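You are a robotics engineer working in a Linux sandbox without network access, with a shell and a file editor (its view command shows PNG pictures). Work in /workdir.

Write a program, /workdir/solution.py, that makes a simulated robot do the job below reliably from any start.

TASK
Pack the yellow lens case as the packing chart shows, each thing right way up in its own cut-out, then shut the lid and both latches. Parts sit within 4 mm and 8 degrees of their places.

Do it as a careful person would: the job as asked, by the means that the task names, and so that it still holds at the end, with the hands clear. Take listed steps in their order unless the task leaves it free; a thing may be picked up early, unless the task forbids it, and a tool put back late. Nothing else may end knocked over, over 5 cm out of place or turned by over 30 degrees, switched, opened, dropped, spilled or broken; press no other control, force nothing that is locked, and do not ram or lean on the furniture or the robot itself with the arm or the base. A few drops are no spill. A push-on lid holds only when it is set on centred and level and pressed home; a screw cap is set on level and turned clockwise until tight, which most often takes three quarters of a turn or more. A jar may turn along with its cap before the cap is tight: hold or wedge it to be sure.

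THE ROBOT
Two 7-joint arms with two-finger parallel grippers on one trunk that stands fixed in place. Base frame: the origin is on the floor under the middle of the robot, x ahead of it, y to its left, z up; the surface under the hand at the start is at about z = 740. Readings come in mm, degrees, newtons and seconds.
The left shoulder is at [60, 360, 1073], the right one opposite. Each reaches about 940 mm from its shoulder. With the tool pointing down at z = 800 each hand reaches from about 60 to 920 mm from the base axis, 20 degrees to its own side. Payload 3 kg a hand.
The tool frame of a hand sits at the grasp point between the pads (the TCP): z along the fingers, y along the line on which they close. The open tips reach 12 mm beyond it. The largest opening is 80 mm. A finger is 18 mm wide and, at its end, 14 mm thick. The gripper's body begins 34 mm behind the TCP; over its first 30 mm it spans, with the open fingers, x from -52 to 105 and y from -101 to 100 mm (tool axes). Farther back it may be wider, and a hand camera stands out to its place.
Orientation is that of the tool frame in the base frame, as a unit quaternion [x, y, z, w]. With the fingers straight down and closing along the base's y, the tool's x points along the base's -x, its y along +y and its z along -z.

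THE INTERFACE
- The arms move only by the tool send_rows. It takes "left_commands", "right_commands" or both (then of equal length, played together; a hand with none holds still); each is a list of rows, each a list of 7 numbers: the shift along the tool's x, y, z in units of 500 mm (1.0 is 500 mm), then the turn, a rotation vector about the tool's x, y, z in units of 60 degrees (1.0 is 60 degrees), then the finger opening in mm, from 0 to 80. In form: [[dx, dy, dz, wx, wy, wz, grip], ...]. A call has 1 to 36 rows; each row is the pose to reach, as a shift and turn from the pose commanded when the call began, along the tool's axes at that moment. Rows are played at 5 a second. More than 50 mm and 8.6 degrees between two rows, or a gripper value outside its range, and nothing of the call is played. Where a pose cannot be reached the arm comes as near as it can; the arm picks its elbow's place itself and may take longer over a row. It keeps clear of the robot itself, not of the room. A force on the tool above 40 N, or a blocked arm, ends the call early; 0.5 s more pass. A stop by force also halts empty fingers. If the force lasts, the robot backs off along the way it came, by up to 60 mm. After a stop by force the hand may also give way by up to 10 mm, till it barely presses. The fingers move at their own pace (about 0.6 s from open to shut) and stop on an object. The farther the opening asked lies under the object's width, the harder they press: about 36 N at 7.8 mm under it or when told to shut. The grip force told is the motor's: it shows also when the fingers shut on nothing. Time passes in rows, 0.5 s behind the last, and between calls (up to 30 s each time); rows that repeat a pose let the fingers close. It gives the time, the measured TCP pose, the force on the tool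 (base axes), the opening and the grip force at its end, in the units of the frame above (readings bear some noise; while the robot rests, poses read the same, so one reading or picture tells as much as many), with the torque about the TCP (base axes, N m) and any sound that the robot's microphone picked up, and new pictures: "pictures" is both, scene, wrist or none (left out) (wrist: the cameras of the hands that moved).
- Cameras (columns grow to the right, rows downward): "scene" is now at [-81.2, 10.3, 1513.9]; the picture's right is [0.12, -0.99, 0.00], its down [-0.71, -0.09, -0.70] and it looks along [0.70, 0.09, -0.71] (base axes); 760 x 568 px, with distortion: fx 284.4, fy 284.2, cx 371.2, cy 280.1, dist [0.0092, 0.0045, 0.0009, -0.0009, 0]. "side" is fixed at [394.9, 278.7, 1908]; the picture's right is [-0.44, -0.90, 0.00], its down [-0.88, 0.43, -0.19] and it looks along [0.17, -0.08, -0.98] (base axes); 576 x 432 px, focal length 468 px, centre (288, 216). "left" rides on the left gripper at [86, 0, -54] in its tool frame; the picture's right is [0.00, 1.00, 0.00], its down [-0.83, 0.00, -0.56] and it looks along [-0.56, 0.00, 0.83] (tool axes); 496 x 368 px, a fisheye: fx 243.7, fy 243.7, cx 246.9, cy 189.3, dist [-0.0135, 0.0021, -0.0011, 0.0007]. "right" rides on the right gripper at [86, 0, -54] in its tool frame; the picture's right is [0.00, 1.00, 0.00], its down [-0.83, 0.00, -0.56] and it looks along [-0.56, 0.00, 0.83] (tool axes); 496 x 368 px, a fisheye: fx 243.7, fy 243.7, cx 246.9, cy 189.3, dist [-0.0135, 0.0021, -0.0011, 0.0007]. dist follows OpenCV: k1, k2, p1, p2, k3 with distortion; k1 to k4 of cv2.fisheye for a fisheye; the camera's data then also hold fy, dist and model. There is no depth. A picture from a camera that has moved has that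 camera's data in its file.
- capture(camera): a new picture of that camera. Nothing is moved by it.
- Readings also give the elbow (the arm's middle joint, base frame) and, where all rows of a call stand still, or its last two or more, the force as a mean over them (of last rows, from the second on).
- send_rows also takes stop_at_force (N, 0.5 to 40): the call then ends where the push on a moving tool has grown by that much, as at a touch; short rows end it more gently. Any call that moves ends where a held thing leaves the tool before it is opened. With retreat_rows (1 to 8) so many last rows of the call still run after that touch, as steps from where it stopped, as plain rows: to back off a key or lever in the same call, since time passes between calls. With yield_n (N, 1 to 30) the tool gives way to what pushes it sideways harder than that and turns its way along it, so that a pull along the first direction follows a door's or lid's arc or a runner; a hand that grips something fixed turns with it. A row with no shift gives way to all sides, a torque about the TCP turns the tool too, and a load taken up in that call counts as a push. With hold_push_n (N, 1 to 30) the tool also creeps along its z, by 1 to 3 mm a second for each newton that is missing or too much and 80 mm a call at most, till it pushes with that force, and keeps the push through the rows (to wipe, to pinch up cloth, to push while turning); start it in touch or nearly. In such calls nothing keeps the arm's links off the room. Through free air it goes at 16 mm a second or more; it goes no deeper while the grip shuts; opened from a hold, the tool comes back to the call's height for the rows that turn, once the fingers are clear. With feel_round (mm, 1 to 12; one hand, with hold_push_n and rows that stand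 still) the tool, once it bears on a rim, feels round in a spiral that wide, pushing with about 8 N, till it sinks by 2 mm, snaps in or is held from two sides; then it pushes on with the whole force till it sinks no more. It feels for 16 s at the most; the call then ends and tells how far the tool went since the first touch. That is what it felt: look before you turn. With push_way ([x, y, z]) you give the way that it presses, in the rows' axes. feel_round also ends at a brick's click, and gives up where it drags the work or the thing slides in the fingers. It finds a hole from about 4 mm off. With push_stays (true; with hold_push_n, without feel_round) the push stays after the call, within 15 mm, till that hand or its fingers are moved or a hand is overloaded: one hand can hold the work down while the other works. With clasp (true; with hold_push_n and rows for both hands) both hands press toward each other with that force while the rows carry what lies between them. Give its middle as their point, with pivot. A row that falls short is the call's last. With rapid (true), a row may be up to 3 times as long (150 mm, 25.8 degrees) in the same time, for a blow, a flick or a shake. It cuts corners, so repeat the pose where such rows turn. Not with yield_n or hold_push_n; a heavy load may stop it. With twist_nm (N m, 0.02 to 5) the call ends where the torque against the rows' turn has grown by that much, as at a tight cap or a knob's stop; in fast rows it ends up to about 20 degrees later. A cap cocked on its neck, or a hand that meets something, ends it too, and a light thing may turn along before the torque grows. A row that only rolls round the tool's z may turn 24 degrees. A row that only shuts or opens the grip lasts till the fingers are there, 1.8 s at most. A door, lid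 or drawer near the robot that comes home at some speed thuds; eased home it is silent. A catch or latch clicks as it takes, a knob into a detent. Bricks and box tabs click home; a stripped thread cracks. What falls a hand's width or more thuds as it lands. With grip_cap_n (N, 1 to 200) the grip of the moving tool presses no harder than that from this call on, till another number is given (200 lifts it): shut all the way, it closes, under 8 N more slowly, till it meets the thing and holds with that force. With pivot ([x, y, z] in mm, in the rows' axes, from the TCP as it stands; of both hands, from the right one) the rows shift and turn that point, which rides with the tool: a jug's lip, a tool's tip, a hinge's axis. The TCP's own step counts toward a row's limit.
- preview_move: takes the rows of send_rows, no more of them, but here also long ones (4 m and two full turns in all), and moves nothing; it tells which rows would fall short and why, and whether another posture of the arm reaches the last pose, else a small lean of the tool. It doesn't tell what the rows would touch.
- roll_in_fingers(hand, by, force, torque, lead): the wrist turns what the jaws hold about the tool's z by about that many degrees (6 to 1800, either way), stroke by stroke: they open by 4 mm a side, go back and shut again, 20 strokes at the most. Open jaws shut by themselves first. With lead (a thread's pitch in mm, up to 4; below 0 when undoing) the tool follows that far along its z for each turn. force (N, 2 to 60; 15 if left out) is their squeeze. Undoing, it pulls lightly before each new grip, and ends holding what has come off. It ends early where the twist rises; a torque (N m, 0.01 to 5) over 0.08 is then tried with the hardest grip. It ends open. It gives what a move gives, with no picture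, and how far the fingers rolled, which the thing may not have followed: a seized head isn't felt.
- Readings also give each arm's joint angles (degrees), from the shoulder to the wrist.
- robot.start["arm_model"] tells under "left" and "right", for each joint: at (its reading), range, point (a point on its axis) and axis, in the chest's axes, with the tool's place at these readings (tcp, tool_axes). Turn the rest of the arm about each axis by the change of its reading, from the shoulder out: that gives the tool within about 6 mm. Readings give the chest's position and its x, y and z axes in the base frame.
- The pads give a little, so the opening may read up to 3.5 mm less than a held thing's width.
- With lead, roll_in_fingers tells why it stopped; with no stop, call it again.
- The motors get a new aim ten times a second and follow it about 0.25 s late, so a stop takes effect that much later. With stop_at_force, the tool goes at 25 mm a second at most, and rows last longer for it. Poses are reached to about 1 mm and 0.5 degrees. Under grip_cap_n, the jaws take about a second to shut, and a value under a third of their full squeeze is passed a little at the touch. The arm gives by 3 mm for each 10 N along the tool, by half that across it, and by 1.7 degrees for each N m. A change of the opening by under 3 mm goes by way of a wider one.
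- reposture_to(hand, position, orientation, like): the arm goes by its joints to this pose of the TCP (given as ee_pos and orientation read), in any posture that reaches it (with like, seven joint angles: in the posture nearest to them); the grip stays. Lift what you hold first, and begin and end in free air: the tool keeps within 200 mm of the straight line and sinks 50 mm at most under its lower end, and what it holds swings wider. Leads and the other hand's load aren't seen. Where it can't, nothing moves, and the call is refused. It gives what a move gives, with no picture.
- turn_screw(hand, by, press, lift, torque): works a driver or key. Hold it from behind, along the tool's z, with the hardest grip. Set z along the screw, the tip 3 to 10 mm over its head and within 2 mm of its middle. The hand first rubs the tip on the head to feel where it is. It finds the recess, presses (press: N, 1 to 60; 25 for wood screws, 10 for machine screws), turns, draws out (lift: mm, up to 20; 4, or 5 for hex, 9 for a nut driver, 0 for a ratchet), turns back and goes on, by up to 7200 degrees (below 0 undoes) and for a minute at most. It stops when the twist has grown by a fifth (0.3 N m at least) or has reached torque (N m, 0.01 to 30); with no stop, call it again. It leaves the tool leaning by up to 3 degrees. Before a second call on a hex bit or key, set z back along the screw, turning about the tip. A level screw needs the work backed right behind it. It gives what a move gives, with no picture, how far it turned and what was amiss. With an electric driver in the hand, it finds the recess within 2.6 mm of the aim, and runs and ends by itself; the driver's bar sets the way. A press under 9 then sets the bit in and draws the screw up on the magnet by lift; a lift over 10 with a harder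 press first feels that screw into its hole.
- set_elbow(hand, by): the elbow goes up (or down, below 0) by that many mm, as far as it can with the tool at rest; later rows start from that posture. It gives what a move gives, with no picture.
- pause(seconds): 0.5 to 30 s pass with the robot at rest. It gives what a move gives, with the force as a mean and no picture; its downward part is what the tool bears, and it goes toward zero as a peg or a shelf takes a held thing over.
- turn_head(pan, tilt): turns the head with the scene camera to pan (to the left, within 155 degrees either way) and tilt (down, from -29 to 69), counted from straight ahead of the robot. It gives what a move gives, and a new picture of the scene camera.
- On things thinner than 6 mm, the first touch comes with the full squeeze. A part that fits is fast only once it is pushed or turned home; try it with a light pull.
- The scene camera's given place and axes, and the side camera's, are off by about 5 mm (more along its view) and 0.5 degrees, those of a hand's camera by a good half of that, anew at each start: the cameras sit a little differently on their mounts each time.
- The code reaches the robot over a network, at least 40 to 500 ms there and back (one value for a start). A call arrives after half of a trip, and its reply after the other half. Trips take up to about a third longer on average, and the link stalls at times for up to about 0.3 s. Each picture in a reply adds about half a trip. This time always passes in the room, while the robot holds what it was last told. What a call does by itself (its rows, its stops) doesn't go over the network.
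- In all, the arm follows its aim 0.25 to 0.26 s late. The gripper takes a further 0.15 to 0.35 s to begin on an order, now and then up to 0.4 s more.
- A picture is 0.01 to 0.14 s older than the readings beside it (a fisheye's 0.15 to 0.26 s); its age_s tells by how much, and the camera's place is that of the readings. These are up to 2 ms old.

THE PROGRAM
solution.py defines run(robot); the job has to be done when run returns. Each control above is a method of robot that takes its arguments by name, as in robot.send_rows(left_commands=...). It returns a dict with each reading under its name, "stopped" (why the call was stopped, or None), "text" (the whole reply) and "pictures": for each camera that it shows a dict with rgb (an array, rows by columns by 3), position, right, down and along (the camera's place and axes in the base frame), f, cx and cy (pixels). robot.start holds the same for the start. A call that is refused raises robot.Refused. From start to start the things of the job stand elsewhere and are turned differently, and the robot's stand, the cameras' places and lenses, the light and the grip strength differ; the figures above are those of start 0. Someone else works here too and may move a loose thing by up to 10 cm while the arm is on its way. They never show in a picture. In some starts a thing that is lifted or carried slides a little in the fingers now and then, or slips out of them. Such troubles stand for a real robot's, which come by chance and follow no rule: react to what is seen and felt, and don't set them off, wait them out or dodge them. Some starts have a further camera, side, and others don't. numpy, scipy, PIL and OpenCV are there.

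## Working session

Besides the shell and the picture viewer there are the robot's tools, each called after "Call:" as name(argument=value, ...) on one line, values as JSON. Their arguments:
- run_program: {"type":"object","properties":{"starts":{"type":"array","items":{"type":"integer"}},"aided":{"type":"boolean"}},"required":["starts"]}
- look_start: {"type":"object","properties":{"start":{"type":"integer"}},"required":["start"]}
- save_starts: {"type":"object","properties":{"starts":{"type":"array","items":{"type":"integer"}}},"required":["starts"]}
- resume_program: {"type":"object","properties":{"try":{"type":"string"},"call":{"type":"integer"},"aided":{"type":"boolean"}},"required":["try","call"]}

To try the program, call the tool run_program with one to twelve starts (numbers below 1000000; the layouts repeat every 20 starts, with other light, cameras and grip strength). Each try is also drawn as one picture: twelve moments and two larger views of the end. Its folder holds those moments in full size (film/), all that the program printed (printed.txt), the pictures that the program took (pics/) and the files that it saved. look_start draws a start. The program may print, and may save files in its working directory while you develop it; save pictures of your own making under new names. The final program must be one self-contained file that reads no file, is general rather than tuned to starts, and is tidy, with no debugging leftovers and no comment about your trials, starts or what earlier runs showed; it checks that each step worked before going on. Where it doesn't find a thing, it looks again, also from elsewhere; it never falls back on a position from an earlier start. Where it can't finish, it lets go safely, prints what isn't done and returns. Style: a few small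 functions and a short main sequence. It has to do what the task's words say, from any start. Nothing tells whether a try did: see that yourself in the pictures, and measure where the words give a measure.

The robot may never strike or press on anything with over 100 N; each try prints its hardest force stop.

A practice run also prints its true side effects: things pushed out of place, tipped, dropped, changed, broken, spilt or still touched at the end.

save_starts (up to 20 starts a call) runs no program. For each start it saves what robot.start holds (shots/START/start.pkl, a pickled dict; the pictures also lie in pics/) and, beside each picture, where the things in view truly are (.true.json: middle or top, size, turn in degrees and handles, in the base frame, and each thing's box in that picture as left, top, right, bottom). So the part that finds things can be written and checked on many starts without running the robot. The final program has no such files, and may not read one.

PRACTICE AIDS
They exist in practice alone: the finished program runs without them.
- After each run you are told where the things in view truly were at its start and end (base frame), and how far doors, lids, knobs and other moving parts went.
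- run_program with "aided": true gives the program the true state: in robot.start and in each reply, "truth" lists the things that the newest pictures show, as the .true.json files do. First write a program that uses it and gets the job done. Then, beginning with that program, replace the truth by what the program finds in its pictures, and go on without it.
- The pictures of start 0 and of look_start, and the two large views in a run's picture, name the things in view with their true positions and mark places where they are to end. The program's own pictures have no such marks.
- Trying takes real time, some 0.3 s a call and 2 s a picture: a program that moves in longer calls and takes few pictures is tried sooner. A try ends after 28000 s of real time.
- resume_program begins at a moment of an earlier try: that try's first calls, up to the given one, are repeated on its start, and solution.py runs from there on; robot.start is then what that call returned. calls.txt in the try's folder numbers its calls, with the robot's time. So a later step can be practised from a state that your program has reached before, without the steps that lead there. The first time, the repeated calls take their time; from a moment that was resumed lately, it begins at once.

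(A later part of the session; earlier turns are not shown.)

View /workdir/pics/m0.png

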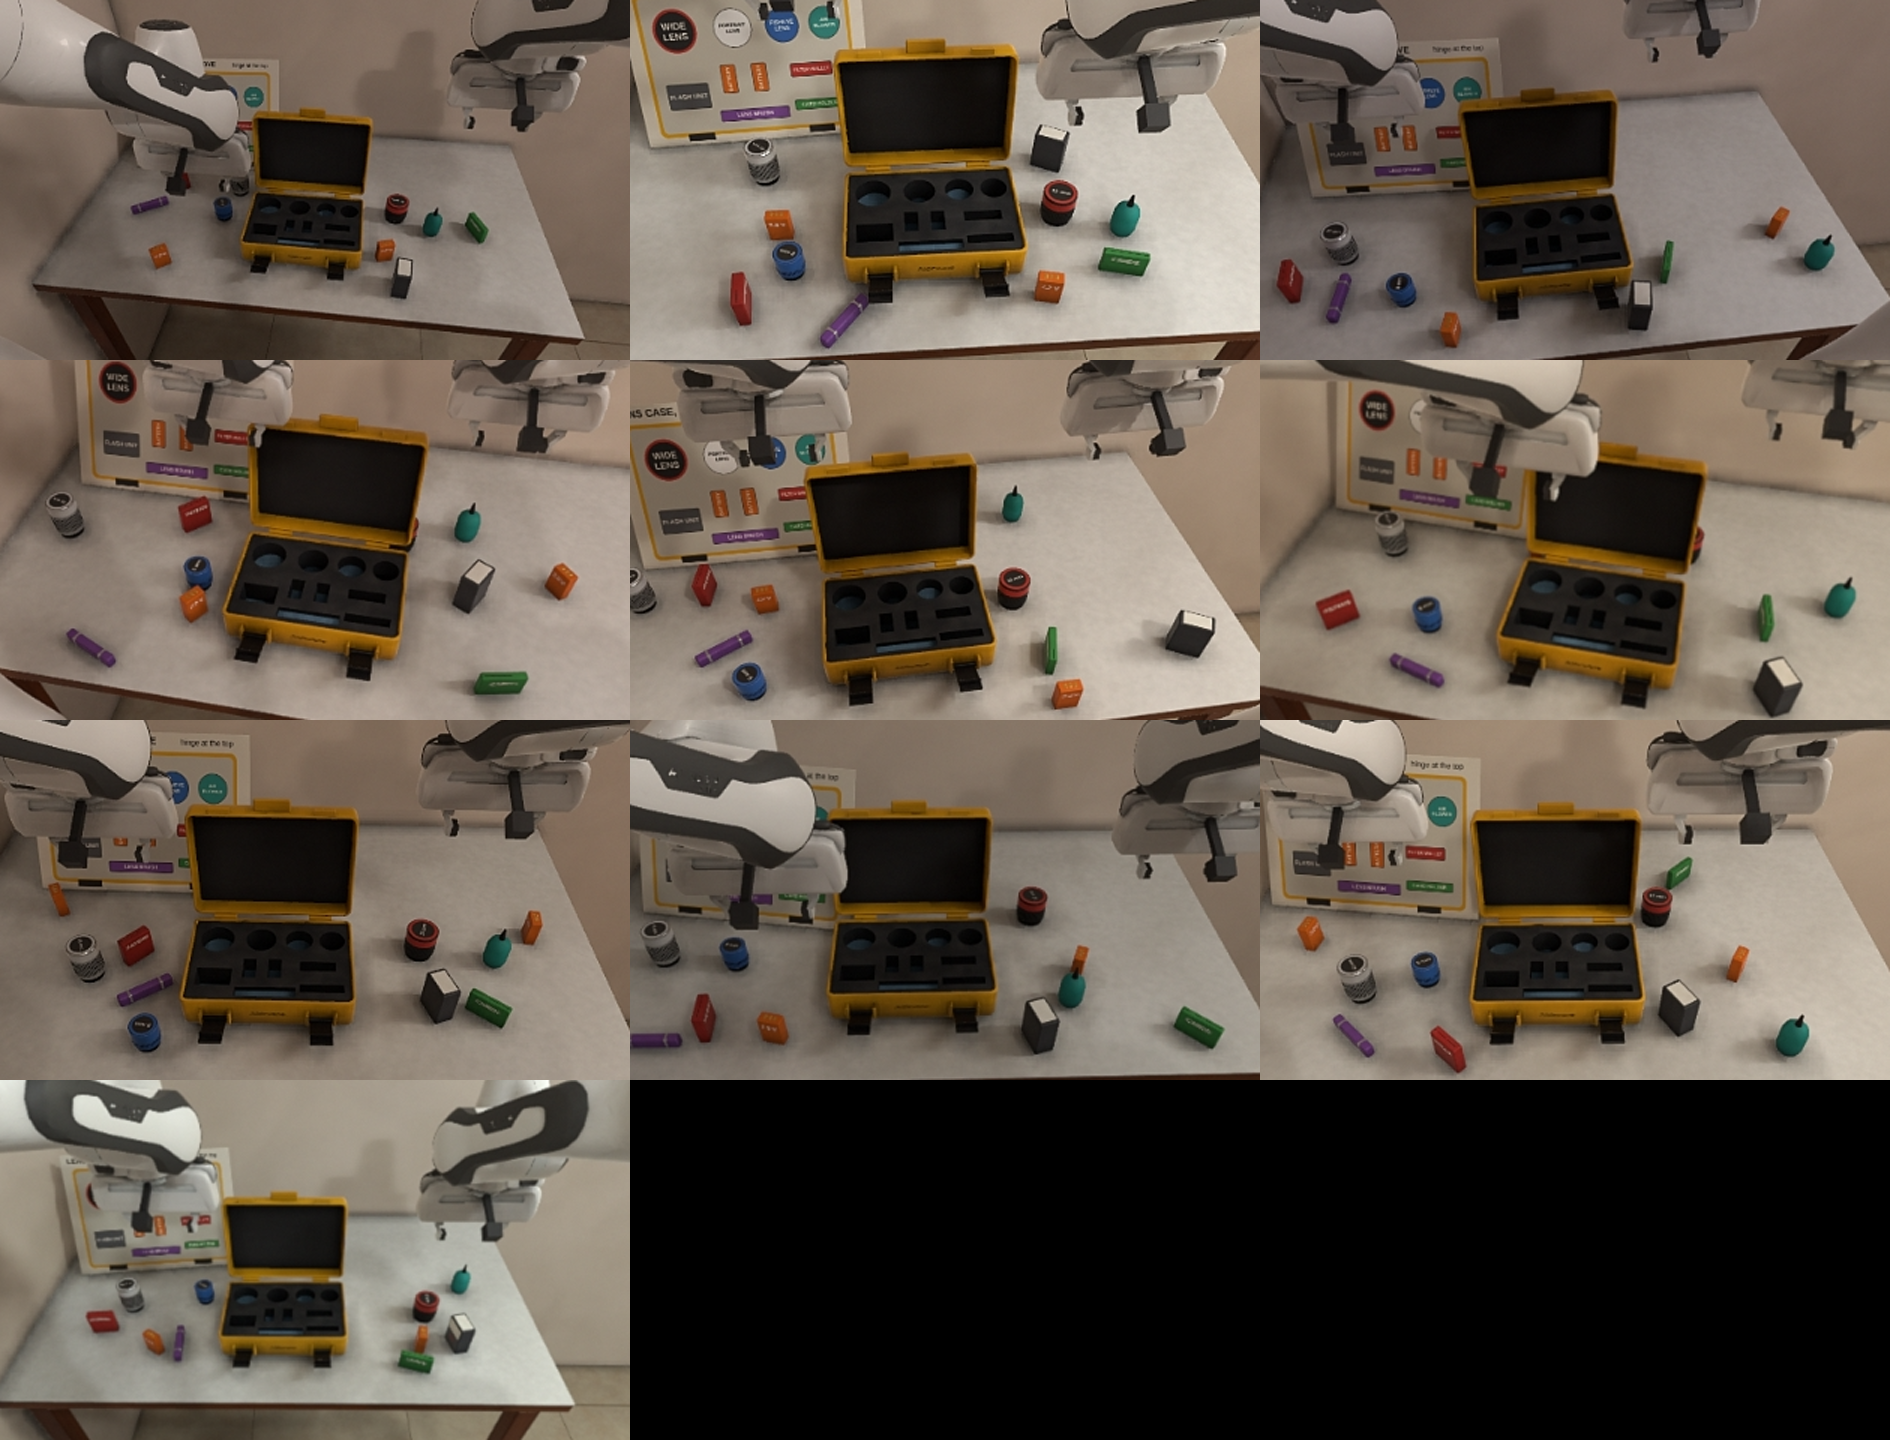

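View /workdir/pics/m1.png

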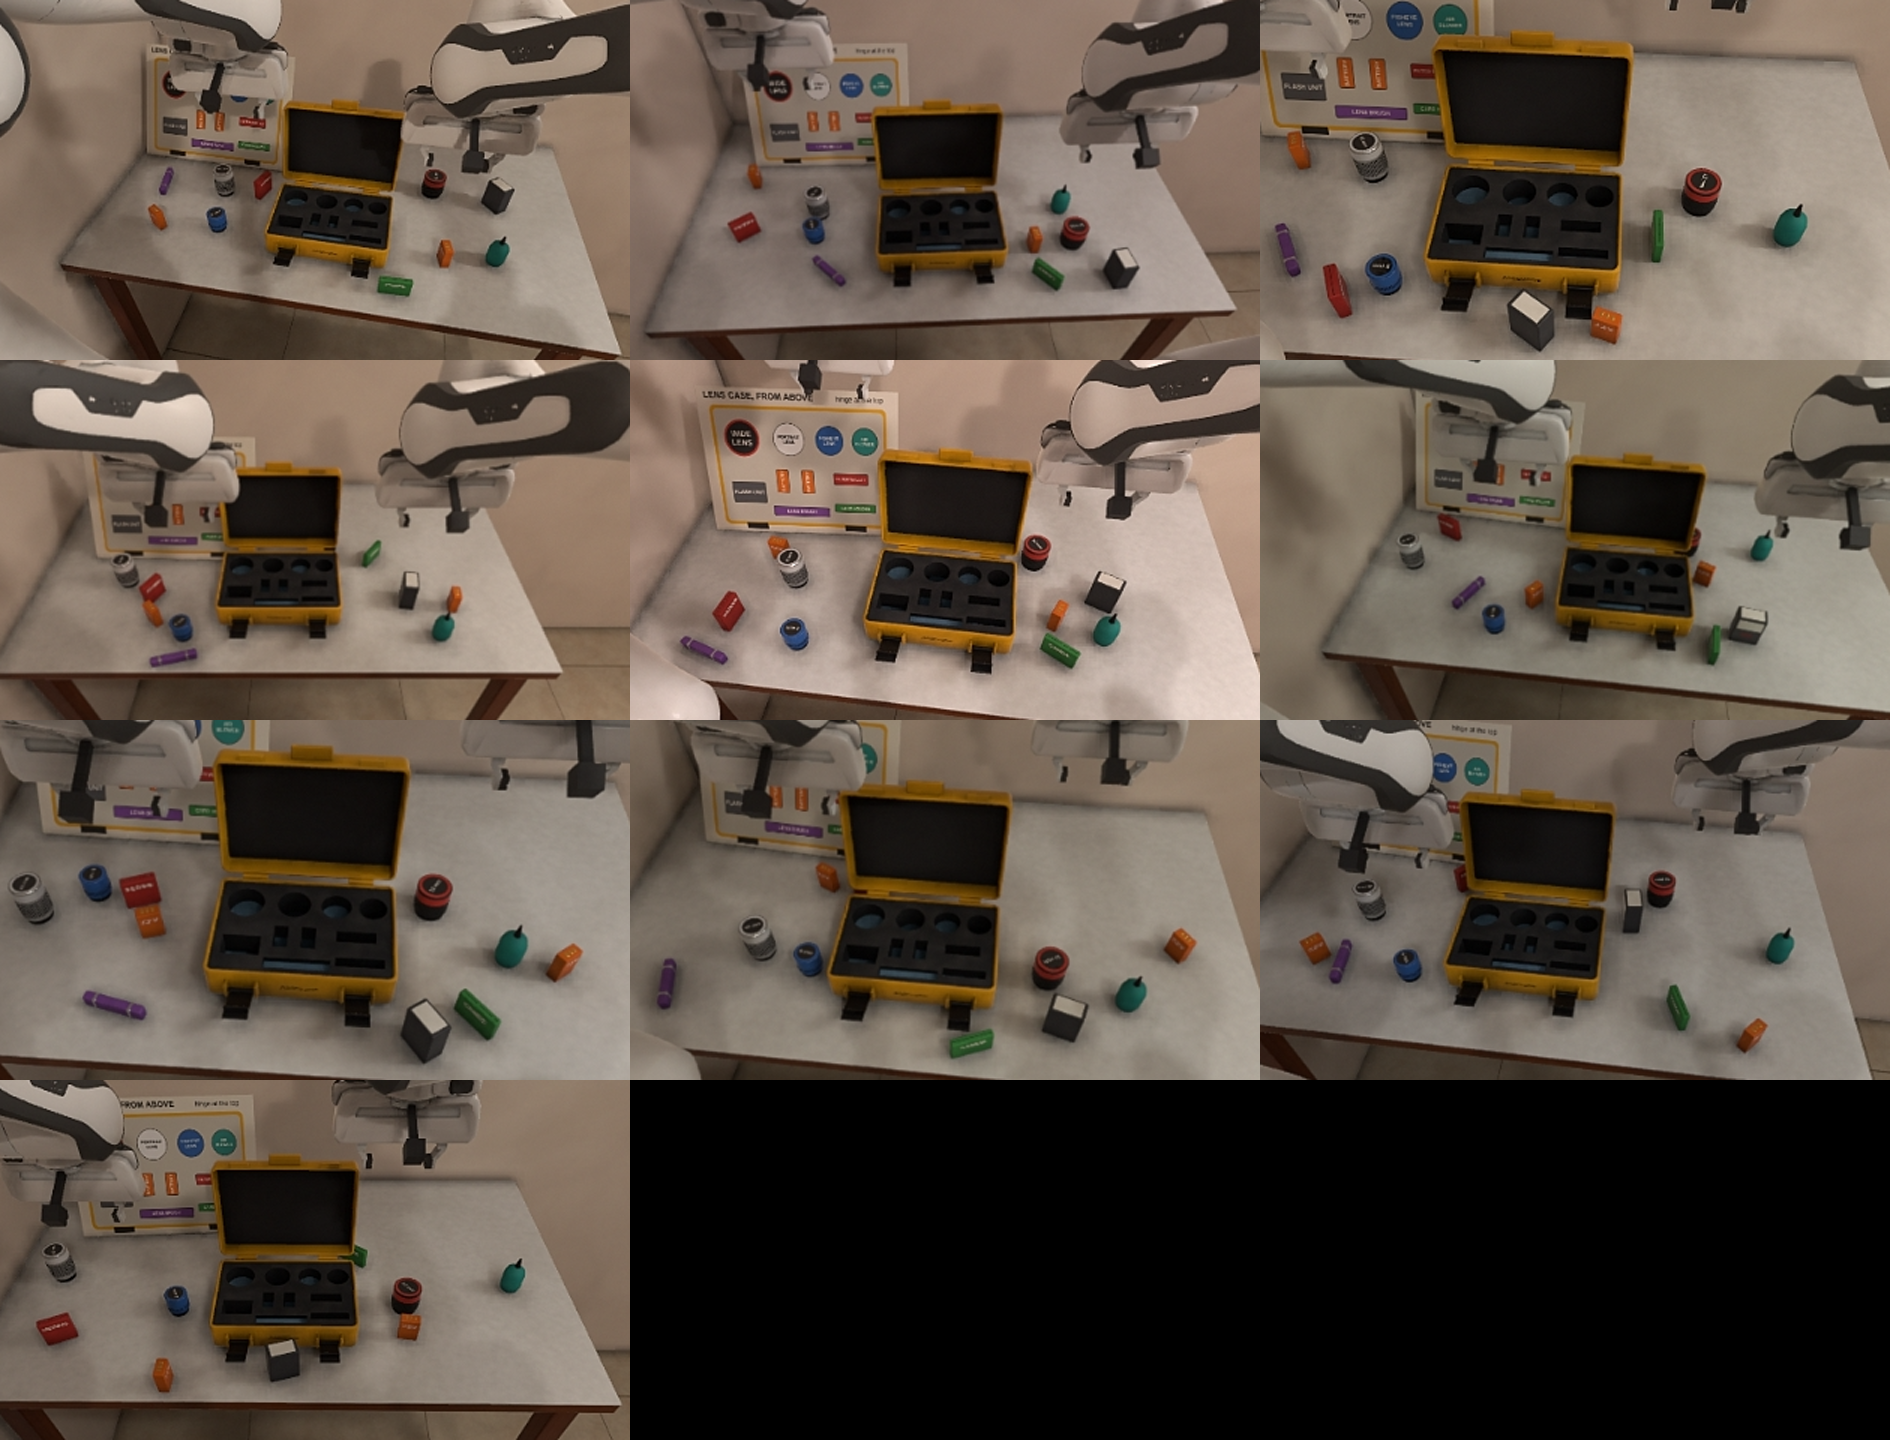

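```bash
cd /workdir; cat > dump.py <<'E'
import pickle,json,glob,sys
def truth(s):
    T={}
    for f in glob.glob(f'shots/{s}/pics/*.true.json'):
        for t in json.load(open(f))['things']:
            T[(t['name'],tuple(t['centre']))]=t
    return [T[k] for k in sorted(T)]
if __name__=='__main__':
  for s in range(20):
    d=pickle.load(open(f'shots/{s}/start.pkl','rb'))
    T=truth(s)
    c=[t for t in T if t['name']=='yellow lens case'][0]
    print(s,'side' in d['pictures'],d['pictures']['scene']['f'],d['pictures']['left']['f'],d['pictures']['left']['rgb'].shape[:2],c['centre'],c['yaw'],' '.join('%s(%d,%d,%d)'%(t['name'][:4],t['centre'][0]-c['centre'][0],t['centre'][1]-c['centre'][1],t['yaw']) for t in T if 'case' not in t['name']))
E
python3 dump.py
```

```text
0 True 284.4 243.7 (368, 496) [657.0, 98.0, 772.0] -90.0 air (61,-313,171) card(71,-423,-157) filt(181,364,-143) fish(59,218,21) flas(-127,-229,-6) lens(69,422,-56) oran(-118,323,-142) oran(-39,-195,17) port(165,198,-19) wide(107,-226,77)
1 True 399.0 243.7 (368, 496) [557.0, -52.0, 772.0] -90.0 air (-5,-318,-106) card(-87,-295,76) filt(-124,290,-173) fish(-56,226,68) flas(167,-224,63) lens(-159,140,-38) oran(-131,-168,-12) oran(20,249,-2) pack(360,311,-86) port(161,289,50) wide(35,-215,-110)
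2 True 336.9 243.7 (368, 496) [507.0, -52.0, 772.0] -90.0 air (-77,-494,173) card(-54,-212,-20) filt(-18,469,5) fish(-61,270,-3) flas(-149,-139,-12) lens(-52,385,173) oran(-153,182,-102) oran(12,-451,-137) pack(308,272,-93) port(51,390,-106) wide(241,-112,132)
3 True 379.0 243.7 (368, 496) [507.0, 98.0, 772.0] -90.0 air (218,-244,-49) card(-109,-296,102) filt(156,262,134) fish(15,212,-9) flas(64,-253,149) lens(-154,341,-114) oran(-51,200,54) oran(112,-403,-52) pack(326,321,-89) port(99,493,76) wide(175,-125,-138)
4 True 360.2 243.7 (368, 496) [507.0, -52.0, 772.0] -90.0 air (285,-259,-37) card(-83,-235,-16) filt(147,359,173) fish(-78,260,38) flas(-93,-473,62) lens(8,314,-61) oran(-172,-235,-180) oran(97,247,6) pack(325,281,-90) port(139,475,-75) wide(55,-203,-73)
5 True 399.7 243.7 (368, 496) [557.0, 98.0, 772.0] -90.0 air (143,-401,36) card(82,-279,-176) filt(-61,425,134) fish(-37,274,-40) flas(-70,-289,30) lens(-139,257,75) oran(-151,-382,-33) oran(173,144,116) port(131,408,-141) wide(231,-135,156)
6 True 379.1 243.7 (368, 496) [557.0, 48.0, 772.0] -90.0 air (62,-402,177) card(-60,-363,53) filt(60,243,136) fish(-126,191,82) flas(-48,-282,20) lens(-26,214,-56) oran(129,-483,-97) oran(181,417,119) pack(332,263,-91) port(17,318,-156) wide(85,-268,-17)
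7 True 397.6 243.7 (368, 496) [657.0, -2.0, 772.0] -90.0 air (-57,-272,143) card(-136,-465,45) filt(-101,339,-177) fish(50,320,-105) flas(-138,-203,17) lens(-130,422,-91) oran(-124,225,165) oran(12,-299,65) port(67,452,-154) wide(169,-236,12)
8 True 389.4 243.7 (368, 496) [607.0, -2.0, 772.0] -90.0 air (-136,-367,-17) card(295,-255,135) filt(-153,168,-134) fish(18,229,-65) flas(-80,-196,30) lens(-110,328,46) oran(27,-319,-121) oran(113,456,-102) pack(293,352,-97) port(-14,337,35) wide(176,-191,-98)
9 True 297.5 243.7 (368, 496) [657.0, 48.0, 772.0] -90.0 air (137,-442,80) card(-119,-287,73) filt(-9,423,95) fish(98,204,-126) flas(-48,-394,-168) lens(-58,239,6) oran(-70,291,147) oran(-58,-308,80) port(70,378,109) wide(43,-335,175)
10 True 290.2 243.7 (368, 496) [657.0, 98.0, 772.0] -90.0 air (-16,-382,151) card(-146,-161,-87) filt(119,197,-21) fish(-28,275,-41) flas(181,-400,39) lens(107,468,-171) oran(-48,421,-34) oran(-36,-268,-77) port(106,299,105) wide(205,-244,-1)
11 True 284.6 243.7 (368, 496) [557.0, -52.0, 772.0] -90.0 air (86,-298,178) card(-121,-223,40) filt(37,450,-53) fish(21,290,-162) flas(-123,-374,7) lens(-83,247,-135) oran(-29,-212,95) oran(215,467,97) pack(376,273,-91) port(98,289,-26) wide(-18,-303,-82)
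12 True 402.0 243.7 (368, 496) [457.0, 98.0, 772.0] -90.0 air (34,-399,164) card(10,-197,0) filt(-125,260,-155) fish(-93,200,91) flas(-157,-22,55) lens(-47,367,-149) oran(-152,-124,-17) oran(146,408,-69) pack(298,292,-89) port(126,278,-148) wide(95,-267,163)
13 True 285.0 243.7 (368, 496) [607.0, 48.0, 772.0] -90.0 air (-117,-360,-84) card(134,-233,143) filt(1,303,-30) fish(-114,214,-38) flas(-9,-302,-9) lens(-181,221,105) oran(-73,286,-44) oran(-29,-407,-97) port(53,378,-4) wide(168,-113,-152)
14 True 306.1 243.7 (368, 496) [457.0, 48.0, 772.0] -90.0 air (-28,-316,-28) card(-78,-228,58) filt(-76,409,171) fish(-111,267,94) flas(62,-319,66) lens(-156,432,72) oran(-2,-226,63) oran(99,366,171) pack(273,342,-85) port(38,315,2) wide(157,-183,-143)
15 True 309.6 243.7 (368, 496) [607.0, -52.0, 772.0] -90.0 air (185,-323,-94) card(-114,-184,-7) filt(168,436,63) fish(-106,264,6) flas(-68,-252,-98) lens(-25,341,-27) oran(-28,192,52) oran(82,-180,-27) port(60,495,-46) wide(185,-147,85)
16 True 401.9 243.7 (368, 496) [507.0, 48.0, 772.0] -90.0 air (10,-320,-92) card(-108,-257,-139) filt(93,278,112) fish(105,358,-176) flas(-150,-179,35) lens(-123,270,-103) oran(-8,-398,-142) oran(28,248,20) port(51,444,-2) wide(109,-204,-31)
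17 True 344.0 243.7 (368, 496) [457.0, 98.0, 772.0] -90.0 air (-51,-365,-85) card(-165,-107,-67) filt(164,120,88) fish(-32,189,-100) flas(-110,-252,73) lens(-96,429,-164) oran(67,-465,124) oran(172,202,-27) pack(356,286,-94) port(-5,286,-61) wide(-12,-232,120)
18 True 341.1 243.7 (368, 496) [557.0, 148.0, 772.0] -90.0 air (64,-478,-54) card(-96,-283,18) filt(193,166,141) fish(-68,216,-145) flas(121,-192,-174) lens(-61,354,7) oran(-140,-404,46) oran(-49,403,49) port(81,342,109) wide(201,-250,104)
19 True 332.4 243.7 (368, 496) [607.0, 48.0, 772.0] -90.0 air (79,-475,-17) card(167,-143,52) filt(-67,440,-65) fish(12,222,23) flas(-145,1,106) lens(165,101,-30) oran(-172,215,-91) oran(-55,-241,-9) pack(352,287,-87) port(112,492,18) wide(23,-244,-140)
```

Call:
look_start(start=12)

```text
clock: 0.0
left_ee_pos: [505.8, 404.0, 1021.7]
left_orientation: [0.0, 1.0, 0.0, 0.0]
left_ft_force: [-0.6, -1.0, -0.2]
left_moment: [-0.01, 0.05, 0.01]
left_grip_width: 80.1
left_grip_force: 0.1
left_joint angles: [-8.4, -13.6, 2.7, 141.4, 0.8, 52.1, -6.3]
left_elbow: [66.4, 358.1, 1398.1]
right_ee_pos: [647.2, -134.2, 1047.0]
right_orientation: [0.0, 1.0, 0.0, 0.0]
right_ft_force: [-1.1, 0.1, 0.5]
right_moment: [0.0, -0.02, 0.01]
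right_grip_width: 80.1
right_grip_force: 0.0
right_joint angles: [16.0, 15.2, 5.5, 102.1, -1.6, 62.8, 22.1]
right_elbow: [214.0, -303.5, 1358.3]
chest position: [-0.1, 0.1, 1072.9]
chest axes: [[1.0, 0.0, 0.0], [0.0, 1.0, 0.0], [0.0, 0.0, 1.0]]
head pan, tilt: [4.5, 54.7]
pictures: runs/002_start12/pics/000_scene.png, runs/002_start12/pics/000_right.png, runs/002_start12/pics/000_left.png, runs/002_start12/pics/000_side.png
```

View /workdir/runs/002_start12/pics/000_side.png

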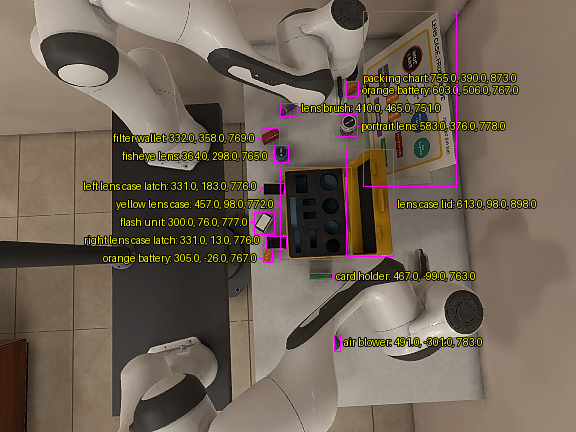

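```bash
cd /workdir; python3 - <<'E'
import cv2,numpy as np
a=cv2.imread('shots/12/pics/000_scene.png')[60:380,130:500]
cv2.imwrite('pics/a.png',cv2.resize(a,None,fx=3.5,fy=3.5,interpolation=cv2.INTER_CUBIC))
E
```

```text
(no output)
```

View /workdir/pics/a.png

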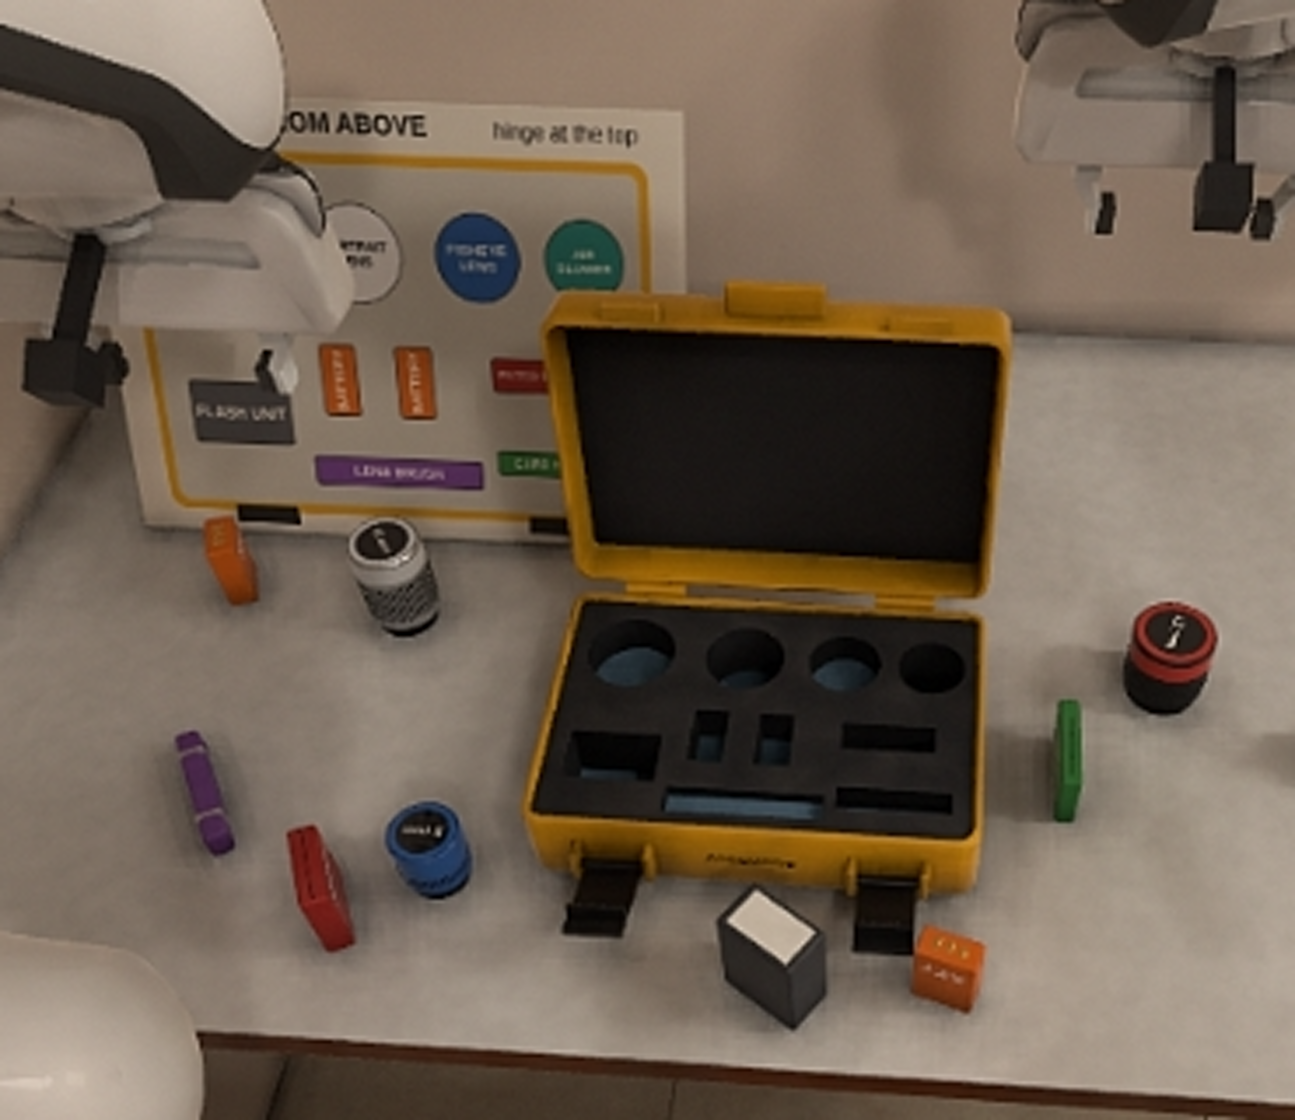

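```bash
mkdir -p /workdir/dev; cd /workdir/dev; cat > base.py <<'E'
import numpy as np, cv2, pickle, json, time
from scipy.spatial.transform import Rotation as Rot
def pose(p, yaw=0., tilt=0., roll=0.):
    T=np.eye(4); T[:3,3]=p
    T[:3,:3]=(Rot.from_euler('z',yaw,degrees=True)*Rot.from_euler('y',tilt,degrees=True)*Rot.from_euler('x',roll,degrees=True)).as_matrix()@np.diag([-1.,1,-1])
    return T
class X:
    def __init__(s,robot):
        s.r=robot; s.last=robot.start; s.grip={'left':80,'right':80}; s.log=[]; s.st=dict(robot.start)
    def upd(s,r):
        s.last=r; s.st.update(r); return r
    def T(s,h):
        T=np.eye(4); T[:3,3]=s.st[h+'_ee_pos']; T[:3,:3]=Rot.from_quat(s.st[h+'_orientation']).as_matrix(); return T
    def rows(s,h,goals,step=40,turn=8,hold=0):
        T0=s.T(h); A=T0; out=[]
        for B in goals:
            rv=Rot.from_matrix(A[:3,:3].T@B[:3,:3]).as_rotvec()
            n=int(max(1,np.ceil(np.linalg.norm(B[:3,3]-A[:3,3])/step),np.ceil(np.degrees(np.linalg.norm(rv))/turn)))
            for i in range(1,n+1):
                p=A[:3,3]+(B[:3,3]-A[:3,3])*i/n; R=A[:3,:3]@Rot.from_rotvec(rv*i/n).as_matrix()
                out.append(list(T0[:3,:3].T@(p-T0[:3,3])/500)+list(Rot.from_matrix(T0[:3,:3].T@R).as_rotvec(degrees=True)/60)+[s.grip[h]])
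            A=B
        return [[float(v) for v in r] for r in out+[out[-1]]*hold]
    def go(s,h,*goals,grip=None,step=40,turn=8,hold=1,say=True,**kw):
        if grip is not None: s.grip[h]=grip
        rows=s.rows(h,goals,step,turn,hold)
        r=s.upd(s.r.send_rows(**{h+'_commands':rows[:36]},**kw))
        if len(rows)>36 and not r['stopped']: return s.go(h,goals[-1],step=step,turn=turn,hold=hold,say=say,**kw)
        T=s.T(h); G=goals[-1]
        if say: print(h,'t=%.1f'%r['clock'],T[:3,3],'err',np.round(T[:3,3]-G[:3,3],1),np.round(Rot.from_matrix(T[:3,:3]@G[:3,:3].T).as_rotvec(degrees=True),2),'F',r[h+'_ft_force'],'w',r[h+'_grip_width'],r[h+'_grip_force'],r['stopped'] or '',r.get('sound',''))
        return r
    def shot(s,h,tag=''):
        r=s.r.capture(camera=h)
        s.log.append(dict(tag=tag,cam=h,pic=r['pictures'][h],T={k:s.T(k) for k in('left','right')},truth=r.get('truth'),width={k:s.st[k+'_grip_width'] for k in('left','right')}))
        return r
    def save(s): pickle.dump(s.log,open('log.pkl','wb'))
    def true(s,name): return [t for t in s.r.start['truth'] if t['name']==name]
E
cat > e1.py <<'E'
def run(robot):
    x=X(robot)
    c=np.array(x.true('yellow lens case')[0]['centre']); c[2]=0
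    r=x.go('left',pose([450,400,1100])); print(r['text']); print(list(r))
    r=x.shot('scene'); print(r['text']); print(list(r))
    h='right'
    for p,yaw,tilt in [([0,0,1060],0,0),([0,0,960],0,20),([0,0,900],0,20),([-30,0,900],0,34),([-20,70,880],0,20),([-20,-70,880],0,20),([-40,0,900],0,0),([-120,0,900],0,0),([-100,0,900],0,-20),
                       ([-40,0,930],45,10),([-40,60,930],90,10),([-40,0,930],45,10),([-40,0,930],-45,10),([-40,-60,930],-90,10),([-40,0,930],0,0),([-200,0,860],0,-20),([-220,-85,830],0,-20),([-150,-150,880],45,0),([-130,-180,850],90,-20),([-130,-180,1060],90,0),([60,-230,1060],90,-30),([60,-230,930],90,-30)]:
        x.go(h,pose(c+p,yaw,tilt)); x.shot(h,'case')
    x.go(h,pose(c+[-50,-300,1050]))
    for t in robot.start['truth']:
        if 'case' in t['name'] or 'chart' in t['name']: continue
        h='left' if t['centre'][1]>c[1] else 'right'
        p=np.array(t['centre']); p[2]=t['foot_top_z'][1]+70
        x.go(h,pose([p[0],p[1],960])); x.go(h,pose(p)); x.shot(h,t['name']); x.go(h,pose([p[0],p[1],960]))
    x.go('right',pose(c+[-100,-400,1100]))
    x.go('left',pose(c+[-100,300,1000]))
    x.go('left',pose(c+[150,310,930],0,-30)); x.shot('left','chart')
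    x.go('left',pose(c+[-100,300,1000]))
    for g in (0,20,40,60): x.go('left',x.T('left'),grip=g,hold=5); x.shot('left','fingers')
    x.save()
E
cat base.py e1.py > ../solution.py
```

```text
(no output)
```

Call:
run_program(starts=[6], aided=true)

```text
start 6: the program ran to its end; ended at 118 s after 100 calls; force stops 0; side effects: none; picture: runs/003_start6/film.png
truly, at the start (base frame, mm): wide lens middle [642.0, -220.0, 770.0], turned -17.0 degrees; portrait lens middle [574.0, 366.0, 778.0], turned -156.0 degrees; fisheye lens middle [431.0, 239.0, 765.0], turned 82.0 degrees; air blower middle [619.0, -354.0, 783.0], turned 177.0 degrees; flash unit middle [509.0, -234.0, 777.0], turned 20.0 degrees; orange battery middle [686.0, -435.0, 767.0], turned -97.0 degrees; orange battery middle [738.0, 465.0, 767.0], turned 119.0 degrees; filter wallet middle [617.0, 291.0, 769.0], turned 136.0 degrees; card holder middle [497.0, -315.0, 763.0], turned 53.0 degrees; lens brush middle [531.0, 262.0, 751.0], turned -56.0 degrees; left lens case latch middle [431.0, 133.0, 776.0], turned to 70.0 degrees (shut 0.0, open 70.0); lens case lid middle [713.0, 48.0, 898.0], turned to 100.0 degrees (shut 0.0, open 100.0); yellow lens case middle [557.0, 48.0, 772.0], turned -90.0 degrees; right lens case latch middle [431.0, -37.0, 776.0], turned to 70.0 degrees (shut 0.0, open 70.0); packing chart middle [889.0, 311.0, 873.0], turned -91.0 degrees
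truly, at the end (base frame, mm): wide lens middle [642.0, -220.0, 770.0], turned -17.0 degrees; portrait lens middle [574.0, 366.0, 778.0], turned -156.0 degrees; fisheye lens middle [431.0, 239.0, 765.0], turned 82.0 degrees; air blower middle [619.0, -354.0, 783.0], turned 177.0 degrees; flash unit middle [509.0, -234.0, 777.0], turned 20.0 degrees; orange battery middle [686.0, -435.0, 767.0], turned -97.0 degrees; orange battery middle [738.0, 465.0, 767.0], turned 119.0 degrees; filter wallet middle [617.0, 291.0, 769.0], turned 136.0 degrees; card holder middle [497.0, -315.0, 763.0], turned 53.0 degrees; lens brush middle [531.0, 262.0, 751.0], turned -56.0 degrees; left lens case latch middle [431.0, 133.0, 776.0], turned to 70.0 degrees (shut 0.0, open 70.0); yellow lens case middle [557.0, 48.0, 772.0], turned -90.0 degrees; lens case lid middle [713.0, 48.0, 898.0], turned to 100.0 degrees (shut 0.0, open 100.0); right lens case latch middle [431.0, -37.0, 776.0], turned to 70.0 degrees (shut 0.0, open 70.0)
truly, parts that move: left lens case latch turns from 0 (shut) to 70 (open) degrees: 70 at the start, 70 to 70 on the way, 70 at the end; lens case lid turns from 0 (shut) to 100 (open) degrees: 100 at the start, 100 to 100 on the way, 100 at the end; right lens case latch turns from 0 (shut) to 70 (open) degrees: 70 at the start, 70 to 70 on the way, 70 at the end
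.1] err [ 0.2 -1.5  1.1] [ 0.23  0.   -0.11] F [0.9, -0.2, -0.4] w 79.7 0.0  
right t=76.4 [ 686.5 -435.4  957.4] err [ 0.5 -0.4 -2.6] [ 0.23  0.11 -0.11] F [0.0, 0.5, 0.1] w 79.7 0.1  
right t=77.9 [ 685.4 -431.1  863. ] err [-0.6  3.9 -1. ] [-0.23  0.    0.  ] F [-0.7, -1.5, -0.3] w 79.7 0.0  
right t=79.5 [ 687.5 -435.5  960.4] err [ 1.5 -0.5  0.4] [-0.23  0.   -0.11] F [0.5, 0.1, -0.2] w 79.7 0.1  
left t=82.3 [740.4 471.9 963.5] err [2.4 6.9 3.5] [-0.11 -0.11  0.11] F [-0.4, 0.4, -0.3] w 80.1 0.2  
left t=83.8 [737.5 461.2 864.5] err [-0.5 -3.8  0.5] [-0.11 -0.23  0.11] F [0.1, -0.6, -0.2] w 80.1 0.1  
left t=85.4 [739.2 465.9 958.4] err [ 1.2  0.9 -1.6] [ 0.23  0.   -0.23] F [0.4, -0.9, 1.0] w 80.1 0.1  
left t=87.4 [614.9 291.1 959.3] err [-2.1  0.1 -0.7] [ 0.34  0.   -0.23] F [0.6, 0.0, -0.4] w 80.1 0.1  
left t=88.8 [617.8 290.9 871.3] err [ 0.8 -0.1  3.3] [-0.23  0.23  0.23] F [0.2, -0.3, 0.5] w 80.1 0.1  
left t=90.6 [618.6 289.8 959.8] err [ 1.6 -1.2 -0.2] [-0.23 -0.11 -0.11] F [-0.9, 0.1, -0.3] w 80.1 0.0  
right t=92.6 [ 496.6 -319.8  961.5] err [-0.4 -4.8  1.5] [-0.11 -0.11  0.  ] F [0.2, -0.7, -0.9] w 79.7 0.1  
right t=94.1 [ 496.2 -314.5  855.3] err [-0.8  0.5 -0.7] [-0.11  0.    0.  ] F [0.3, -0.3, -0.4] w 79.7 0.0  
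right t=95.7 [ 493.9 -316.3  957.5] err [-3.1 -1.3 -2.5] [0.34 0.   0.  ] F [0.4, -0.1, -0.1] w 79.7 0.1  
left t=97.1 [529.  262.3 958.9] err [-2.   0.3 -1.1] [0.34 0.11 0.  ] F [0.1, 0.2, -0.1] w 80.1 0.0  
left t=98.8 [532.  264.7 831.9] err [ 1.   2.7 -0.1] [-0.23 -0.11  0.  ] F [0.1, -0.4, 0.1] w 80.1 0.2  
left t=100.6 [533.  260.3 959.8] err [ 2.  -1.7 -0.2] [-0.23 -0.23  0.  ] F [0.3, -0.1, 1.0] w 80.1 0.1  
right t=102.2 [ 458.  -348.4 1100.4] err [1.  3.6 0.4] [0.   0.23 0.  ] F [0.2, -0.4, -0.7] w 79.7 0.0  
left t=103.8 [ 453.4  345.8 1003.5] err [-3.6 -2.2  3.5] [ 0.23  0.11 -0.23] F [-0.3, 0.2, 0.4] w 80.1 0.1  
left t=106.1 [707.2 361.8 926.3] err [ 0.2  3.8 -3.7] [ 0.13 -0.02  0.39] F [-0.2, -0.2, 0.0] w 80.1 0.0  
left t=108.5 [ 458.2  346.8 1003.7] err [ 1.2 -1.2  3.7] [-0.34  0.11 -0.11] F [0.9, 0.6, -0.3] w 80.1 0.2  
left t=111.1 [ 458.3  346.7 1003.7] err [ 0.1 -0.1  0. ] [ 0.    0.11 -0.  ] F [-0.7, -1.1, 0.0] w 0.0 24.7  
left t=113.6 [ 458.3  346.7 1003.7] err [0. 0. 0.] [0. 0. 0.] F [1.2, -0.1, -0.3] w 20.0 0.0  
left t=115.8 [ 458.3  346.7 1003.7] err [0. 0. 0.] [0. 0. 0.] F [0.5, 0.3, -0.1] w 40.1 0.1  
left t=118.0 [ 458.3  346.7 1003.7] err [0. 0. 0.] [0. 0. 0.] F [-0.4, 0.6, -0.7] w 60.0 0.1
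```

```bash
cd /workdir/runs/003_start6; ls . ; head -c 6500 printed.txt; head -5 calls.txt | cut -c1-300
```

```text
calls.txt
film
film.png
log.pkl
pics
printed.txt
solution.py
left t=2.0 [ 450.4  399.5 1099.7] err [ 0.4 -0.5 -0.3] [0.   0.   0.11] F [-0.4, -0.2, 0.4] w 80.1 0.0  
clock: 2.0
left_ee_pos: [450.4, 399.5, 1099.7]
left_orientation: [-0.001, 1.0, 0.0, 0.0]
left_ft_force: [-0.4, -0.2, 0.4]
left_moment: [0.01, -0.01, -0.01]
left_grip_width: 80.1
left_grip_force: 0.0
left_joint angles: [-0.3, -28.8, -4.9, 143.0, -2.6, 65.7, -3.5]
left_elbow: [-19.5, 369.0, 1390.0]
right_ee_pos: [560.2, -247.2, 1073.6]
right_orientation: [-0.001, 1.0, 0.0, 0.0]
right_ft_force: [0.2, 0.6, 0.3]
right_moment: [0.01, -0.01, 0.04]
right_grip_width: 79.7
right_grip_force: 0.1
right_joint angles: [7.0, -6.0, 5.5, 125.1, 0.7, 60.8, 12.1]
right_elbow: [109.0, -346.1, 1397.3]
left joints allow a turn about the tool's z of: [260.0, -180.0]
chest position: [-0.0, -0.0, 1072.9]
chest axes: [[1.0, 0.0001, 0.0], [-0.0001, 1.0, 0.0], [0.0, 0.0, 1.0]]
head pan, tilt: [0.9, 48.4]
['stopped', 'text', 'clock', 'left_ee_pos', 'left_orientation', 'left_ft_force', 'left_moment', 'left_grip_width', 'left_grip_force', 'left_joint angles', 'left_elbow', 'right_ee_pos', 'right_orientation', 'right_ft_force', 'right_moment', 'right_grip_width', 'right_grip_force', 'right_joint angles', 'right_elbow', "left joints allow a turn about the tool's z of", 'chest position', 'chest axes', 'head pan, tilt', 'truth', 'pictures']
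taken
['stopped', 'text', 'taken', 'truth', 'pictures']
right t=4.6 [ 555.4   49.3 1060.7] err [-1.6  1.3  0.7] [-0.11  0.    0.11] F [-0.1, -0.5, -0.4] w 79.7 0.0  
right t=6.2 [559.1  47.7 961.6] err [ 2.1 -0.3  1.6] [-0.02  0.04 -0.11] F [-0.8, 0.0, -0.2] w 79.7 0.1  
right t=7.6 [556.4  47.8 899.6] err [-0.6 -0.2 -0.4] [-0.02  0.04 -0.11] F [0.0, -0.4, -0.2] w 79.7 0.0  
right t=9.1 [528.3  45.2 898.6] err [ 1.3 -2.8 -1.4] [ 0.3  -0.03 -0.21] F [0.6, -0.2, -0.1] w 79.7 0.0  
right t=10.5 [532.5 116.3 877.1] err [-4.5 -1.7 -2.9] [-0.07  0.15  0.25] F [0.4, -1.0, 0.3] w 79.7 0.1  
right t=12.4 [541.5 -21.4 881.3] err [4.5 0.6 1.3] [-0.32 -0.08  0.17] F [0.2, -0.5, 0.1] w 79.7 0.0  
right t=14.1 [514.9  51.5 903. ] err [-2.1  3.5  3. ] [ 0.34  0.   -0.46] F [-1.2, 0.2, -0.2] w 79.7 0.1  
right t=15.5 [438.8  47.9 898.1] err [ 1.8 -0.1 -1.9] [ 0.   -0.23  0.23] F [-0.1, 0.4, 0.2] w 79.7 0.2  
right t=17.1 [456.7  47.3 900.6] err [-0.3 -0.7  0.6] [ 0.02  0.3  -0.11] F [0.2, 0.4, -1.1] w 79.7 0.1  
right t=19.5 [516.4  49.2 929.1] err [-0.6  1.2 -0.9] [0.19 0.03 0.34] F [0.2, 0.1, 0.0] w 79.7 0.1  
right t=21.8 [517.9 108.  927.7] err [ 0.9  0.  -2.3] [-0.38 -0.04 -0.4 ] F [0.5, -0.1, -1.1] w 79.7 0.0  
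right t=24.0 [518.5  47.4 931.8] err [ 1.5 -0.6  1.8] [-0.16 -0.38  0.13] F [-0.4, -0.1, -1.0] w 79.7 0.0  
right t=27.4 [515.7  48.4 931.4] err [-1.3  0.4  1.4] [ 0.17  0.25 -0.24] F [-0.4, -0.1, -0.7] w 79.7 0.0  
right t=29.6 [517.4 -12.2 929.3] err [ 0.4 -0.2 -0.7] [0.06 0.14 0.26] F [0.3, -0.5, 0.7] w 79.7 0.0  
right t=33.0 [516.8  47.5 929.1] err [-0.2 -0.5 -0.9] [0.   0.   0.11] F [0.2, -0.1, 0.1] w 79.7 0.0  
right t=35.0 [357.5  46.  858.2] err [ 0.5 -2.  -1.8] [ 0.23 -0.15  0.04] F [0.2, -0.5, -0.5] w 79.7 0.1  
right t=36.7 [335.5 -37.  831.6] err [-1.5  0.   1.6] [-0.23 -0.17 -0.04] F [-0.8, 1.0, -0.4] w 79.7 0.0  
right t=39.1 [ 406.  -100.2  880.3] err [-1.   1.8  0.3] [ 0.08  0.41 -0.23] F [-0.6, -0.1, 0.0] w 79.7 0.0  
right t=41.5 [ 428.9 -132.1  851. ] err [ 1.9 -0.1  1. ] [ 0.03 -0.49 -0.  ] F [0.1, -0.7, 0.2] w 79.7 0.0  
right t=43.8 [ 427.8 -132.1 1057.5] err [ 0.8 -0.1 -2.5] [-0.32  0.    0.16] F [0.0, 0.7, 0.1] w 79.7 0.1  
right t=45.8 [ 616.5 -179.6 1061.1] err [-0.5  2.4  1.1] [ 0.08  0.28 -0.09] F [-0.5, -0.6, -0.7] w 79.7 0.0  
right t=47.6 [ 615.3 -182.1  929. ] err [-1.7 -0.1 -1. ] [ 0.18 -0.18  0.04] F [0.2, 0.5, -0.4] w 79.7 0.1  
right t=51.0 [ 509.6 -252.8 1050.7] err [ 2.6 -0.8  0.7] [-0.23  0.11 -0.34] F [-0.2, -0.4, 0.2] w 79.7 0.0  
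right t=52.9 [ 643.4 -221.2  961.8] err [ 1.4 -1.2  1.8] [0.34 0.   0.34] F [-0.2, -0.2, 0.0] w 79.7 0.1  
right t=54.3 [ 641.  -216.9  869.5] err [-1.   3.1 -0.5] [-0.23  0.11  0.34] F [0.0, 0.2, 0.2] w 79.7 0.0  
right t=55.9 [ 639.8 -221.6  961.8] err [-2.2 -1.6  1.8] [ 0.34 -0.11 -0.11] F [0.0, 0.0, 0.0] w 79.7 0.0  
left t=57.9 [572.8 367.5 959.5] err [-1.2  1.5 -0.5] [0. 0. 0.] F [0.0, -0.4, 0.2] w 80.1 0.0  
left t=59.1 [573.9 369.1 884.1] err [-0.1  3.1 -1.9] [0.   0.   0.11] F [-0.4, 0.3, 0.9] w 80.1 0.0  
left t=60.5 [573.  361.1 960.9] err [-1.  -4.9  0.9] [0. 0. 0.] F [-0.1, -0.2, 0.3] w 80.1 0.1  
left t=62.4 [430.1 240.8 959.7] err [-0.9  1.8 -0.3] [ 0.   -0.11  0.11] F [0.0, -1.4, -0.6] w 80.1 0.0  
left t=63.8 [431.  240.3 859. ] err [ 0.   1.3 -1. ] [ 0.    0.23 -0.46] F [-0.4, -0.2, -0.4] w 80.1 0.0  
left t=65.4 [432.1 232.8 961.3] err [ 1.1 -6.2  1.3] [0.   0.11 0.23] F [0.6, -0.7, 0.6] w 80.1 0.0  
right t=67.1 [ 618.4 -354.9  958.5] err [-0.6 -0.9 -1.5] [-0.23 -0.23 -0.11] F [-0.4, 0.4, -0.2] w 79.7 0.0  
right t=68.3 [ 618.9 -353.5  896.7] err [-0.1  0.5  0.7] [-0.34  0.34 -0.11] F [-0.3, 0.6, -0.5] w 79.7 0.0  
right t=69.7 [ 619.9 -352.6  963.1] err [0.9 1.4 3.1] [ 0.23 -0.11 -0.11] F [-0.2, 0.8, -0.3] w 79.7 0.1  
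right t=71.6 [ 509.8 -236.4  959.4] err [ 0.8 -2.4 -0.6] [ 0.23 -0.11 -0.11] F [0.1, 0.2, 0.8] w 79.7 0.1  
right t=72.8 [ 508.5 -234.3  884.3] err [-0.5 -0.3  0.3] [-0.34  0.11  0.46] F [0.2, 0.3, -0.1] w 79.7 0.1  
right t=74.2 [ 509.2 -235.5  961.1] err [ 0.2 -1.5  1.1] [ 0.23  0.   -0.11] F [0.9, -0.2, -0.4] w 79.7 0.0  
right t=76.4 [ 686.5 -435.4  957.4] err [ 0.5 -0.4 -2.6] [ 0.23  0.11 -0.11] F [0.0, 0.5, 0.1] w 79.7 0.1  
right t=77.9 [ 685.4 -431.1  863. ] err [-0.6  3.9 -1. ] [-0.23  0.    0.  ] F [-0.7, -1.5, -0.3] w 79.7 0.0  
right t=79.5 [ 687.5 -435.5  960.4] err [ 1.5 -0.5  0.4] [-0.23  0.   -0.11] F [0.5, 0.1, -0.2] w 79.7 0.1  
left t=82.3 [740.4 471.9 963.5] err [2.4 6.9 3.5] [-0.11 -0.11  0.11] F [-0.4, 0.4, -0.3] w 80.1 0.2  
left t=83.8 [737.5 461.2 864.5] err [-0.5 -3.8  0.5] [-0.11 -0.23  0.11] F [0.1, -0.6, -0.2] w 80.1 0.1  
left t=85.4 [739.2 465.9 958.4] err [ 1.2  0.9 -1.6] [ 0.23  0.   -0.23] F [0.4, -0.9, 1.0] w 80.1 0.1  
left t=87.4 [614.9 291.1 959.3] err [-2.1  0.1 -0.7] [ 0.34  0.   -0.23] F [0.6, 0.0, -0.4] w 80.1 0.1  
left t=88.8 [617.8 290.9 871.3] err [ 0.8 -0.1  3.3] [-0.23  0.23  0.23] F [0.2, -0.3, 0.5] w 80.1 0.1  
left t=90.6 [618.6 289.8 959.8] err [ 1.6 -1.2 -0.2] [-0.23 -0.11 -0.11] F [-0.9, 0.1, -0.3] w 80.1 0.0  
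right t=92.6 [ 496.6 -319.8  961.5] err [-0.4 -4.8  1.5] [-0.11 -0.11  0.  ] F [0.2, -0.7, -0.9] w 79.7 0.1  
1 2.0 s send_rows
2 2.1 s capture
3 4.6 s send_rows
4 4.7 s capture
5 6.2 s send_rows
```

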